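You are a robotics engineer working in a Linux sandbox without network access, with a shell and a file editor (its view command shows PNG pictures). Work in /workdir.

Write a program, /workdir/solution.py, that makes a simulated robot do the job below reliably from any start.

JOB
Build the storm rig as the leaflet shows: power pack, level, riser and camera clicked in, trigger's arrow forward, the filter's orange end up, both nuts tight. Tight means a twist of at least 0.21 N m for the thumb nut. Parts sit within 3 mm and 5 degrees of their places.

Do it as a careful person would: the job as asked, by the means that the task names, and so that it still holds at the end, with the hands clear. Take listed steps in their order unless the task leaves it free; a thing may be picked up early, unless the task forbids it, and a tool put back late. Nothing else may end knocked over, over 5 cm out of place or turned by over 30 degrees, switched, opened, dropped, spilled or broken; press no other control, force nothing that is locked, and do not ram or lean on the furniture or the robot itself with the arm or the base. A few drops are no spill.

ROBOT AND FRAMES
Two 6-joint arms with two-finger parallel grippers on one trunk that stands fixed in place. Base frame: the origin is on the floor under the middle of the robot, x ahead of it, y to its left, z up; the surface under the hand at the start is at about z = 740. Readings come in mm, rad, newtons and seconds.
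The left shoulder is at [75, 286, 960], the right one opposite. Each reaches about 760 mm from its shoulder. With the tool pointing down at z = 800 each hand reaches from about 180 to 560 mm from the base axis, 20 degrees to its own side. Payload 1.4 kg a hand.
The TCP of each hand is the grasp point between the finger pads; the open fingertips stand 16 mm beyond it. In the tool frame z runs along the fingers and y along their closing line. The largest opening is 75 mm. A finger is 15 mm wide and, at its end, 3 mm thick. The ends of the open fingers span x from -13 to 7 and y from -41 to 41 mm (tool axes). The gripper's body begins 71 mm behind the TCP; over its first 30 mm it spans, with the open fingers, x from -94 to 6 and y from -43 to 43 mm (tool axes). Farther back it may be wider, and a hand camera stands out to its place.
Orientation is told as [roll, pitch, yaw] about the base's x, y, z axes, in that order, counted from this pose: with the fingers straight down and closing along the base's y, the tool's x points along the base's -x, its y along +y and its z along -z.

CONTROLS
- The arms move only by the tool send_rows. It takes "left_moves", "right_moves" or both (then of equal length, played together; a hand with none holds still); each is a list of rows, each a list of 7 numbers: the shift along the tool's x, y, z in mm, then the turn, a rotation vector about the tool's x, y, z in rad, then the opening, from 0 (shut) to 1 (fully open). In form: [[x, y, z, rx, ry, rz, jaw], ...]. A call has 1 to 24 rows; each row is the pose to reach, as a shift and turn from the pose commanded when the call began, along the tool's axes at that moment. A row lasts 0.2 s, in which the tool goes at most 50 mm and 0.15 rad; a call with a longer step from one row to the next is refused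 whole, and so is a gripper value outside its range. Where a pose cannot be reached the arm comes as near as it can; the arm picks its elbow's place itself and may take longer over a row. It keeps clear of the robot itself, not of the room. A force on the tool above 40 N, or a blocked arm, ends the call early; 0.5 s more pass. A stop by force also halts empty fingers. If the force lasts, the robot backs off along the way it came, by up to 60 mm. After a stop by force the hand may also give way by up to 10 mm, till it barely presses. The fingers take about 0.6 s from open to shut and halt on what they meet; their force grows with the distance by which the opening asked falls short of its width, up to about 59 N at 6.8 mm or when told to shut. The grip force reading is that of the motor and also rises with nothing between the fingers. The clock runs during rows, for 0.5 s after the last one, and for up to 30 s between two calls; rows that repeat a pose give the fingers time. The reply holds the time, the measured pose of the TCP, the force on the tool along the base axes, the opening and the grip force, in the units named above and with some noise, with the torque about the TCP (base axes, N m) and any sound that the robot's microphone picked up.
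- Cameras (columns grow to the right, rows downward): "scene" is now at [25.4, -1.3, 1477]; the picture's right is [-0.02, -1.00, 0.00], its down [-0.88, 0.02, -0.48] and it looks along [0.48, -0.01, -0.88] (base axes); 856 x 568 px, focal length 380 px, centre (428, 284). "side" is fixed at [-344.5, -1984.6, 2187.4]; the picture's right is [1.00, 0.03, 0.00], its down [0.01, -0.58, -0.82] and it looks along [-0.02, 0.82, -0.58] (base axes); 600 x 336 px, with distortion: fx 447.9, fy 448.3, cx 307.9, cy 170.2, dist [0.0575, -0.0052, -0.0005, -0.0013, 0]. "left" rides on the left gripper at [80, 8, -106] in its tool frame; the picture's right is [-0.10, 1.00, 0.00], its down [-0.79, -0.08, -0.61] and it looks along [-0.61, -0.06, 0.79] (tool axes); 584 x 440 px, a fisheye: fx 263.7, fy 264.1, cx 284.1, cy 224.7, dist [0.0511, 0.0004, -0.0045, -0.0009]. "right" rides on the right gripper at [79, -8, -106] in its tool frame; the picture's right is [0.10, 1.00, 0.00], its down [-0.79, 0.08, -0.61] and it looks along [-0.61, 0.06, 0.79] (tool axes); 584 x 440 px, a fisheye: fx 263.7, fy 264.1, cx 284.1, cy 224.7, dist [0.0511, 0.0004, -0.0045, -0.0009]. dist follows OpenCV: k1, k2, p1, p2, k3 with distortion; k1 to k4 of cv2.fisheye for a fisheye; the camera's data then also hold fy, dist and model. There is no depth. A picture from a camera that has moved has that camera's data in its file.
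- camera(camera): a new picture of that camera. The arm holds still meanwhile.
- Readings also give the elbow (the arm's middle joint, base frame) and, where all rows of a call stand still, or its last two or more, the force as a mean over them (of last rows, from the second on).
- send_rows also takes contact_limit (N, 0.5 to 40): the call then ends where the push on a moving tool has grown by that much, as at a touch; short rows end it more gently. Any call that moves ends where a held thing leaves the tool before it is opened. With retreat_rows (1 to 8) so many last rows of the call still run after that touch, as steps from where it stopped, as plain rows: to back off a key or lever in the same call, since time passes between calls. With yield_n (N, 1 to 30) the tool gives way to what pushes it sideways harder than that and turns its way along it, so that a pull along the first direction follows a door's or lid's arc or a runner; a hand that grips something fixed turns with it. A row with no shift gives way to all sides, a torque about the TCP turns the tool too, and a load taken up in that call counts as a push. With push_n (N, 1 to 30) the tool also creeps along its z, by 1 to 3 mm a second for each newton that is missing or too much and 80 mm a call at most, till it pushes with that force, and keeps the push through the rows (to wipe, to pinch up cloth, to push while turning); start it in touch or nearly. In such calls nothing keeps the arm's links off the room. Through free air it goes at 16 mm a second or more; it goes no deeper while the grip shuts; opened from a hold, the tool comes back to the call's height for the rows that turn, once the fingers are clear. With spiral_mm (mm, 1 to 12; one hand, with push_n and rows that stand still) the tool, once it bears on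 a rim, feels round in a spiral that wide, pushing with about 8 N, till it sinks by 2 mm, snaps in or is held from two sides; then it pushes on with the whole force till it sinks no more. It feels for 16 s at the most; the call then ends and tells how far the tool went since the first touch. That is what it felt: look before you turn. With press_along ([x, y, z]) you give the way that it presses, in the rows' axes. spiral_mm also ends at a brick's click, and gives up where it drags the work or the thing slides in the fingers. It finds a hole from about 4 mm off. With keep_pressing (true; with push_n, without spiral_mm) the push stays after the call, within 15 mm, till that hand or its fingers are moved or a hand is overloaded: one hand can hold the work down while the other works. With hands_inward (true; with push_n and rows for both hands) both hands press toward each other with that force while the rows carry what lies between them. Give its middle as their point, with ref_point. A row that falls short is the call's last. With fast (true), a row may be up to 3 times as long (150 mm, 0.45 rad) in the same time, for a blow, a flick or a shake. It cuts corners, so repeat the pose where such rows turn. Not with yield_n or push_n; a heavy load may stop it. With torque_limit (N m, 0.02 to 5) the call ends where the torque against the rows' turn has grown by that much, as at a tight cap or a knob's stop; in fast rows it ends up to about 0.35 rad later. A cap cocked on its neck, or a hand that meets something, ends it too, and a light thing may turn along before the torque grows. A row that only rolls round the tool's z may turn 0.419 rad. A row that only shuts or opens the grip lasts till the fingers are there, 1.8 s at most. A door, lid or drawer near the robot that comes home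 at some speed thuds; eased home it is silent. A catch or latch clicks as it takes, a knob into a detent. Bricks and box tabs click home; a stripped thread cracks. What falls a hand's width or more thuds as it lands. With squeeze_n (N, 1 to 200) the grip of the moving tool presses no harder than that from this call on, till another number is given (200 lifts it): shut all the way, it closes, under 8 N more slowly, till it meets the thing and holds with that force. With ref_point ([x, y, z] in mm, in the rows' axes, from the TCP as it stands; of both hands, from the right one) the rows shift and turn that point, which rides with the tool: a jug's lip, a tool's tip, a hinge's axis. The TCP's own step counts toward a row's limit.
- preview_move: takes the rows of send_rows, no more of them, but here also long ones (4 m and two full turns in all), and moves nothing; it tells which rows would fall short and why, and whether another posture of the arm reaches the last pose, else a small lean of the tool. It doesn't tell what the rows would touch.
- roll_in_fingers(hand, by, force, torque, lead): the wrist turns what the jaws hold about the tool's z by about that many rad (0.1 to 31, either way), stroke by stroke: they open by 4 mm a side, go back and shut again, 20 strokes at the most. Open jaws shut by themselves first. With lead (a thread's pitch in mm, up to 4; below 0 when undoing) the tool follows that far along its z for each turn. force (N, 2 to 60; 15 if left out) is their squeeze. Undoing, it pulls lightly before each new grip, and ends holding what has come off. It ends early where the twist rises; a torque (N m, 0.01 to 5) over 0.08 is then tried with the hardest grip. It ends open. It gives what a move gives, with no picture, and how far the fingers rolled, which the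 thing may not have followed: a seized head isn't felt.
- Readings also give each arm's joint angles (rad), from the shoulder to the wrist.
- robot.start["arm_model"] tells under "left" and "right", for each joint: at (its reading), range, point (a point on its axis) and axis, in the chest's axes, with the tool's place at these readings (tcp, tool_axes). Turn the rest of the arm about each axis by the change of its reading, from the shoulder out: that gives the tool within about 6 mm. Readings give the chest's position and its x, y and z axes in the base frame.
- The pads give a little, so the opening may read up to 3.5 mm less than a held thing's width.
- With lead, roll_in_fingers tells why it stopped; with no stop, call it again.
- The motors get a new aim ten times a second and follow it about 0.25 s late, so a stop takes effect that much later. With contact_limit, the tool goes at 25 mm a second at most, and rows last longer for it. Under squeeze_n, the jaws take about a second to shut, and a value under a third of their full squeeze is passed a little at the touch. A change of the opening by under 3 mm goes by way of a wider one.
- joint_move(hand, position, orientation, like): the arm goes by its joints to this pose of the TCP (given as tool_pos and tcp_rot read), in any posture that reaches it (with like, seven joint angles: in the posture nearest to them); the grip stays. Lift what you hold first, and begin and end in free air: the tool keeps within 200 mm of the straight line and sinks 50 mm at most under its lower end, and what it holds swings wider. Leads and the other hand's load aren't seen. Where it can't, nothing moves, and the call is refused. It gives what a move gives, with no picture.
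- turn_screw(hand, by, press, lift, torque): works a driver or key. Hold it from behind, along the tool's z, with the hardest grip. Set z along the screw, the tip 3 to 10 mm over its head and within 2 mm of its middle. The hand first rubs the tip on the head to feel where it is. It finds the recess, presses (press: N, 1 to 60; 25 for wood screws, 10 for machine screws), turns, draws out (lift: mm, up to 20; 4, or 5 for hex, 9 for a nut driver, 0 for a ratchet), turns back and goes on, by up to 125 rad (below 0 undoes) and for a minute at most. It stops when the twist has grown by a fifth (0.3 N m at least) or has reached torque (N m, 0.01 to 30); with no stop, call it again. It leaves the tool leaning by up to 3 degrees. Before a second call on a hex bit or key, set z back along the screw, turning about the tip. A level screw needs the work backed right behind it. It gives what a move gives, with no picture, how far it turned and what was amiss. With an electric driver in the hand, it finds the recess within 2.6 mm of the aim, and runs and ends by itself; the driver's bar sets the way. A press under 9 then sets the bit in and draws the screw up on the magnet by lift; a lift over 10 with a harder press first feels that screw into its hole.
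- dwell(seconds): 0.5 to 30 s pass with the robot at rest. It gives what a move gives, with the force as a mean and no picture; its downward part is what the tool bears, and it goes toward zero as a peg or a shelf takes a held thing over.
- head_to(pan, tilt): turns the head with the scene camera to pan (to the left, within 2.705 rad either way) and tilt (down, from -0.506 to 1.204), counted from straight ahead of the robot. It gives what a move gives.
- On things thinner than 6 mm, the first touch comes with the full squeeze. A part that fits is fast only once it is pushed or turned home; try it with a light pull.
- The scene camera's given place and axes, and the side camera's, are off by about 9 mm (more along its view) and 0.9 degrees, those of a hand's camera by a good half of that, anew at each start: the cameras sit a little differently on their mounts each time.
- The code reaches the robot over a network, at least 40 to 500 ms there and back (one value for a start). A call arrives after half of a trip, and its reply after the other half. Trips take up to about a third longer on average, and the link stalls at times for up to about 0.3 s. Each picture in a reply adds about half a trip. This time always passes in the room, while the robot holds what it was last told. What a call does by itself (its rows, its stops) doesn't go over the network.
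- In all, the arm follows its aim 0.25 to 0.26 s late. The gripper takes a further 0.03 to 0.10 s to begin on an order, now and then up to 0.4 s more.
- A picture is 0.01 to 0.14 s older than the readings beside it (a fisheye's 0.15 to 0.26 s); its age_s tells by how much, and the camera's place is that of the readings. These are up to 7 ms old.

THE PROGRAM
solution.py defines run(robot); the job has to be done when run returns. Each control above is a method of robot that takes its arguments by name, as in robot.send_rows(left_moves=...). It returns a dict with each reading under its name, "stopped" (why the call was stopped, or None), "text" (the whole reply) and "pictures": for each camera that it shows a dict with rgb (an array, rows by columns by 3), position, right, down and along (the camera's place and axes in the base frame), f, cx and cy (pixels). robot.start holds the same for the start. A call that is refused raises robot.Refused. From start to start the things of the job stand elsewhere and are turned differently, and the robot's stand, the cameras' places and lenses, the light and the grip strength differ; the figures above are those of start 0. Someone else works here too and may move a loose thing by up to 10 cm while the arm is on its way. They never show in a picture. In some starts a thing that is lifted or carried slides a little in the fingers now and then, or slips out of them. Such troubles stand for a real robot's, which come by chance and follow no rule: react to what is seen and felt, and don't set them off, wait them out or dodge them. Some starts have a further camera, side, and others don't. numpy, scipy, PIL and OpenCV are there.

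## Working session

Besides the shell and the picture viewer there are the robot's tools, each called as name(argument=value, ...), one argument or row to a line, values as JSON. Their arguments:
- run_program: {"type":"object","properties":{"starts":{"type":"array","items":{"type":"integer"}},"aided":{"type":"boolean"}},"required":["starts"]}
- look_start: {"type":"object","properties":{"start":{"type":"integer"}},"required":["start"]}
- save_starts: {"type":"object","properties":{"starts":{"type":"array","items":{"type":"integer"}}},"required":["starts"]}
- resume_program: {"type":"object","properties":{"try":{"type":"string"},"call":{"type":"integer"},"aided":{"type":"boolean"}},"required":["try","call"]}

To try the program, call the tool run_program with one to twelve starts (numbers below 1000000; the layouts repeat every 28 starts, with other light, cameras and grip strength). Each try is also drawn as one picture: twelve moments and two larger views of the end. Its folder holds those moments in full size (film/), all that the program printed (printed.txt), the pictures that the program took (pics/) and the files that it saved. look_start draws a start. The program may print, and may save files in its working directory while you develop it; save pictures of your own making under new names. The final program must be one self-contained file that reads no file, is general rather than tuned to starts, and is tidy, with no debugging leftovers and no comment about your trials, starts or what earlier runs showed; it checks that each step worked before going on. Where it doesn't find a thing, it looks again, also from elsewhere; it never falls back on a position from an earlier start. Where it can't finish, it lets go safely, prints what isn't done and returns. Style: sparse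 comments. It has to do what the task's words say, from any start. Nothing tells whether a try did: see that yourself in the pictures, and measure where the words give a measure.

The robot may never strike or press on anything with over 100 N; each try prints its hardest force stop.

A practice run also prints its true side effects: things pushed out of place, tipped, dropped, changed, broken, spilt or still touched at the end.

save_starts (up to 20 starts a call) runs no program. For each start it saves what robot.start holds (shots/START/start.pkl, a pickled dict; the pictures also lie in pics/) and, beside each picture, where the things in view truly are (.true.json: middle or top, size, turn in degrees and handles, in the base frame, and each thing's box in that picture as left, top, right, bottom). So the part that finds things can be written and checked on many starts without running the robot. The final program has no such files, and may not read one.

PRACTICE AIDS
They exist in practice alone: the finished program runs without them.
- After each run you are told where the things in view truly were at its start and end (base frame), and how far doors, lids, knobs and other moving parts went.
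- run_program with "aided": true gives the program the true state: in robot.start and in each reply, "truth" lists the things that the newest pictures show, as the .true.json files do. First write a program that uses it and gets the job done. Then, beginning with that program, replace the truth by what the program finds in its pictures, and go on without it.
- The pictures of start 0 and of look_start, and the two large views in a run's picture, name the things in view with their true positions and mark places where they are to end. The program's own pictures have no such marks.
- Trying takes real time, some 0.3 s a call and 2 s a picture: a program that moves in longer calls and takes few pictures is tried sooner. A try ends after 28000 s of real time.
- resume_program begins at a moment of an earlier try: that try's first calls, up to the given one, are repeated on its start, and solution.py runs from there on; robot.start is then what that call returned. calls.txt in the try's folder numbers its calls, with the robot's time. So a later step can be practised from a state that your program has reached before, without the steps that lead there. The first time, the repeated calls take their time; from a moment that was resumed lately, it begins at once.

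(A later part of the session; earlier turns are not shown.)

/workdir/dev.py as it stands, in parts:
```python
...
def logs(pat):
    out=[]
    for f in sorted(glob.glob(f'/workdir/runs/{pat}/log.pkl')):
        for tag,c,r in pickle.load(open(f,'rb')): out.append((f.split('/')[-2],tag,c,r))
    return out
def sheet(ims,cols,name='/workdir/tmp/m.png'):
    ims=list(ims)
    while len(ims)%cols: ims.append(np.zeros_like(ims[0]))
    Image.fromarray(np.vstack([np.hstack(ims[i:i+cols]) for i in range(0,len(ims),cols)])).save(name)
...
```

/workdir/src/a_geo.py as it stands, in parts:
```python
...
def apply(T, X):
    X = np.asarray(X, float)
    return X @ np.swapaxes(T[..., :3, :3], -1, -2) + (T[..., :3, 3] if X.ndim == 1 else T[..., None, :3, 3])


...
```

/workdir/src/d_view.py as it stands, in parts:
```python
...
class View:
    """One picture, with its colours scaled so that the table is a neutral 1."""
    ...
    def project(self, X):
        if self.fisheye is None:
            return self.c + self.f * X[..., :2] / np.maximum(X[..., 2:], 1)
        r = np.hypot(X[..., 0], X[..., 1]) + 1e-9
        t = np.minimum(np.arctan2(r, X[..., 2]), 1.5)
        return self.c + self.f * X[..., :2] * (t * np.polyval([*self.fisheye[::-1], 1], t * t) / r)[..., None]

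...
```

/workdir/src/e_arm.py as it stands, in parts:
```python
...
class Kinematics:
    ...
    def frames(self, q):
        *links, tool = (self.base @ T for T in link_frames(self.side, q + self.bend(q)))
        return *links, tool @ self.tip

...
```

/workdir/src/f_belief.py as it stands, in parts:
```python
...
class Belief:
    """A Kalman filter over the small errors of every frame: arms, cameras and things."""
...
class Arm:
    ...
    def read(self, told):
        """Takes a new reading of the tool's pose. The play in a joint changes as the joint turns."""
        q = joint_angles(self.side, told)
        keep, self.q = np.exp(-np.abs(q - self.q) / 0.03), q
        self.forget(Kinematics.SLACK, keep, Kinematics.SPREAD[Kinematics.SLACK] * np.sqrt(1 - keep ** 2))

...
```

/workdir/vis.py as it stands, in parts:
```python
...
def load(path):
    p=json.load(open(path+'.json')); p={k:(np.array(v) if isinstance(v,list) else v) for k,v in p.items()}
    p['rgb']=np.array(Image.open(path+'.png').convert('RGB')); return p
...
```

```bash
cd /workdir && cat > tmp/park.py <<'E'
exec(open('dev.py').read())
ims=[]
for run,tg,c,r in logs('008_start[01]'):
    if c!='scene': continue
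    v=View(r['pictures'][c]); im=v.raw.astype(np.uint8).copy(); b=Belief()
    for h in ('left','right'):
        a=Arm(b,h); a.q=np.delete(r[h+'_joint angles'],2); print(run,tg,h,a.q,r['head pan, tilt'])
        up,fo,wr,tool=a.kin.frames(a.q)
        UP=np.array([(0,0,z,48) for z in (-90,-45,0,50,100,150,200)]); FB=np.array([(0,0,0,55),(-50,0,10,58),(-50,0,55,55),(-55,0,100,50),(-60,0,145,48),(-60,0,190,45)])
        for T,B in ((up,UP),(fo,FB),(wr,WRIST_BALLS),(tool,HAND_BALLS)):
            X=apply(inv(v.T)@T,B[:,:3])
            for x,rr in zip(X,B[:,3]): cv2.circle(im,tuple(int(k) for k in v.project(x)),int(rr*v.f[0]/x[2]),(255,0,255),1)
    ims.append(im)
sheet(ims[:4],2)
E
python tmp/park.py
```

```text
Traceback (most recent call last):
  File "/workdir/tmp/park.py", line 7, in <module>
    a=Arm(b,h); a.q=np.delete(r[h+'_joint angles'],2); print(run,tg,h,a.q,r['head pan, tilt'])
                              ~^^^^^^^^^^^^^^^^^^^
KeyError: 'left_joint angles'
```

View /workdir/tmp/m.png

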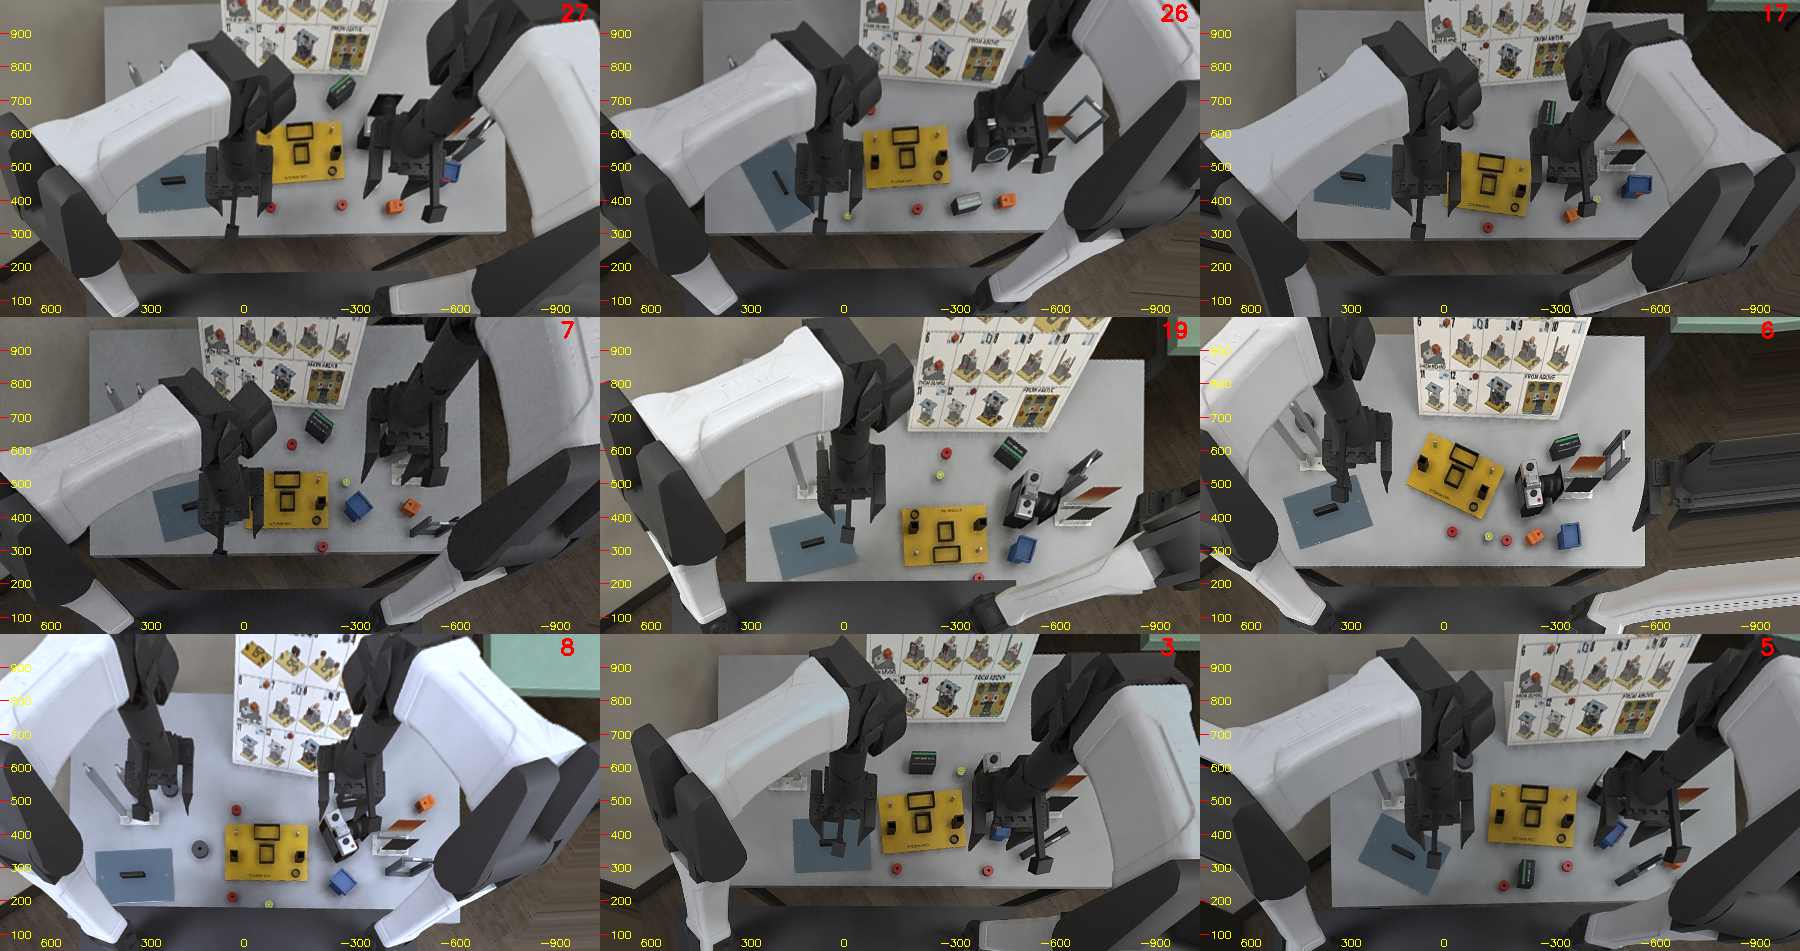

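```bash
cd /workdir && cat > tmp/park.py <<'E'
exec(open('dev.py').read())
ims=[]
for s in (0,13):
    r=pickle.load(open(f'shots/{s}/start.pkl','rb'))
    v=View(r['pictures']['scene']); im=v.raw.astype(np.uint8).copy(); b=Belief()
    for h in ('left','right'):
        a=Arm(b,h); a.q=np.delete(r[h+'_joint angles'],2)
        up,fo,wr,tool=a.kin.frames(a.q)
        UP=np.array([(0,0,z,45) for z in (-90,-45,0,50,100,150,200)]); FB=np.array([(0,0,0,55),(-50,0,10,58),(-50,0,55,55),(-55,0,100,50),(-60,0,145,48),(-60,0,190,45)])
        for T,B in ((up,UP),(fo,FB),(wr,WRIST_BALLS),(tool,HAND_BALLS)):
            X=apply(inv(v.T)@T,B[:,:3])
            for x,rr in zip(X,B[:,3]): cv2.circle(im,tuple(int(k) for k in v.project(x)),int(rr*v.f[0]/x[2]),(255,0,255),1)
    ims.append(im)
sheet(ims[:4],2)
E
python tmp/park.py
```

```text
(no output)
```

View /workdir/tmp/m.png

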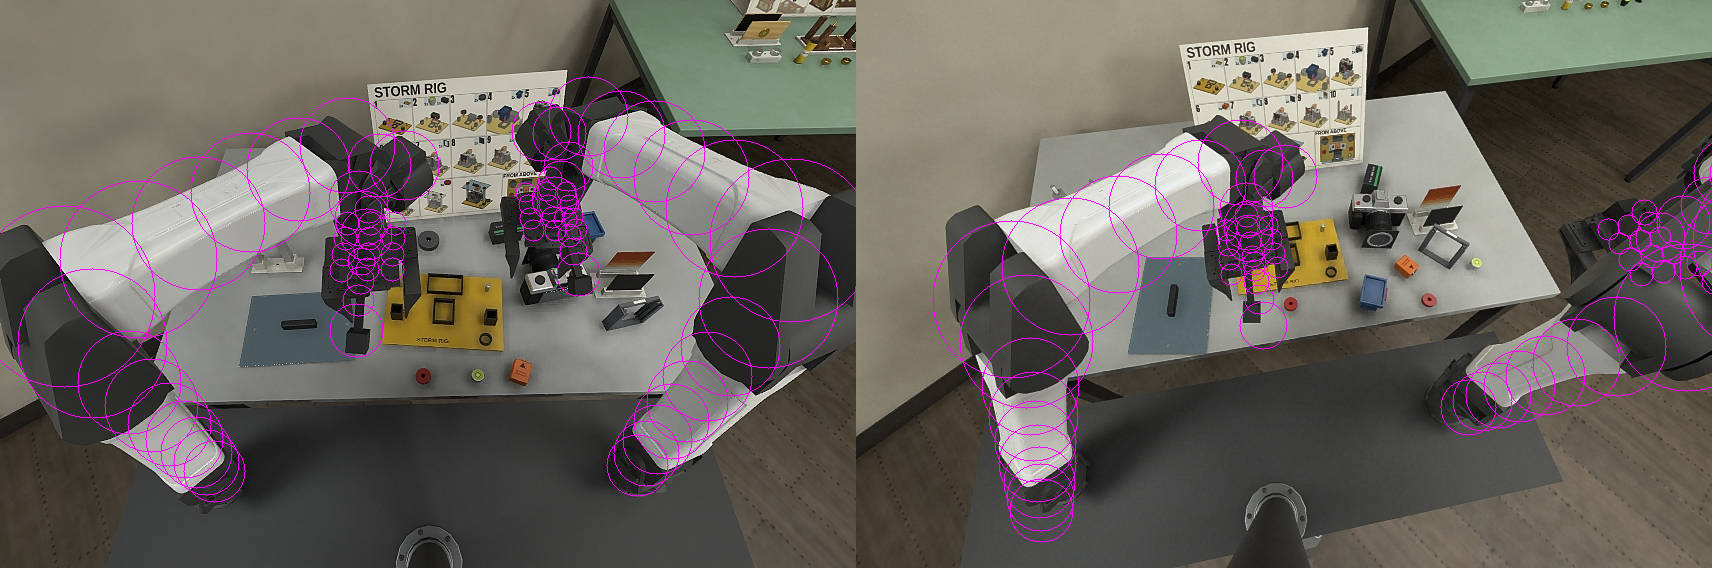

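```bash
cd /workdir && sed -n 1,30p tmp/finger.py | cut -c1-260; cat tmp/stands.py | cut -c1-220 | head -20
```

```text
exec(open('dev.py').read())
MO={'left':twist(np.array([79.4675, 7.8702, -107.0762, -0.4965, -0.5471, 1.6018])),'right':twist(np.array([79.4383, -7.8518, -106.1266, -0.5337, -0.4836, 1.4152]))}
Z=(16,2,-14,-34,-52)
def fingers(P,w):
    S=[]
    for s in (1,-1):
        rings=[]
        for k,z in enumerate(Z):
            b,f,t,i=[P[n+str(k)] for n in 'bfti']
            r=[(b,s*(w/2),z),(f,s*(w/2+i),z),(f,s*(w/2+t),z),(b,s*(w/2+.6*t),z)]
            rings.append(r if s>0 else r[::-1])
        S+=[prism((.22,.22,.22),lo,hi) for hi,lo in zip(rings,rings[1:])]
    return Shape(S)
P={}
for k,(b,f,t,i) in enumerate([(-8,5,2.5,0),(-19,5.5,5,0),(-33,6,9,0),(-52,7,17,.8),(-72,8,23,1.5)]): P.update({'b%d'%k:b,'f%d'%k:f,'t%d'%k:t,'i%d'%k:i})
G=[]
for s in (0,1,5,10,20,21):
    for h in MO:
        L=[l for l in logs(f'008_start{s}') if l[1]=='jaw' and l[2]==h][-5:]
        G.append([inv(MO[h]),h,[(devview(l[3]['pictures'][h]),75*j) for l,j in zip(L,(1,.7,.4,.2,0))][:4],s])
for s in range(28):
    st=pickle.load(open(f'shots/{s}/start.pkl','rb'))
    for h in MO:
        if s not in (0,1,5,10,20,21): G.append([inv(MO[h]),h,[(devview(st['pictures'][h]),75)],s])
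keys=[k for k in P if k not in('i0','i1')]; P0=dict(P)
for it in range(9):
    reach=(14,9,6,4,3,3,2.5,2,2)[it]
    sh={w:fingers(P,w) for w in (75,75*.7,75*.4,75*.2)}; alt={w:[fingers({**P,k:P[k]+1e-4},w) for k in keys] for w in sh}
    H=np.eye(len(keys))/9; g=np.array([P0[k]-P[k] for k in keys])/9; res=[]
    for grp in G:
exec(open('dev.py').read())
BLACK,WHITE,STEEL,ORANGE=(.25,.25,.25),(1.25,1.25,1.2),(.9,.9,.92),(1.1,.45,.15)
def obs_for(sh,name,k,near,span=25):
    obs=[]
    for run,tg,c,r in logs('00[78]*'):
        if c=='scene' or tg=='jaw': continue
        ts=[t for t in truth_of(int(run.split('start')[1])) if t['name'] in name]; p=np.mean([t['centre'] for t in ts],0); T=standing(p[0],p[1],-PI/2)
        v=View(r['pictures'][c]); v.blocked=open_mask(c)
        if norm(p-v.T[:3,3])>near or v.shows(v.pixel(apply(T,sh.skin))).mean()<k: continue
        v=devview(r['pictures'][c]); v.blocked=open_mask(c)
        M=search2(v,sh,inv(v.T)@T,span); M,s,_=refine(v,sh,M,np.diag([8,8,8,.05,.05,.05])**2,reaches=(8,6,4,3)); obs.append([v,M,s])
    obs.sort(key=lambda o:-o[2]); print(len(obs),np.array([o[2] for o in obs])); return obs[:14]
def fn(a,b,t,c,d,h,y,e,g,y1,y2):
    return [box(WHITE,a,b,(0,t))]+[box(WHITE,c,(s*y-d/2,s*y+d/2),(t,h)) for s in (-1,1)]+[box(BLACK,75,(y1-1,y1+1),(5,e)),box(ORANGE,75,(y2-1,y2+1),(g,105))]
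par=dict(a=116,b=66,t=5,c=84,d=10,h=20,y=20.5,e=80,g=60,y1=-20.5,y2=20.5)
obs=obs_for(Shape(fn(**par)),('square dark filter','tall graduated filter'),.8,280)
sh=bundle(fn,par,obs,fixed=('y','t','g'),iters=10); show(obs,sh,170,390,4,[0,2,4,6],name='tmp/m1.png')
def fn(a,b,t,c,h,z,d,w):
    return [box(WHITE,a,b,(0,t))]+[x for s in (-35,35) for x in (box(WHITE,(s-c/2,s+c/2),c,(t,h)),box(STEEL,(s-w/2,s+w/2),w,(5,z)),rod(WHITE,d,(s,0),(z,209),fillet=1))]
par=dict(a=120,b=40,t=5,c=23,h=25,z=195,d=7,w=16)
```

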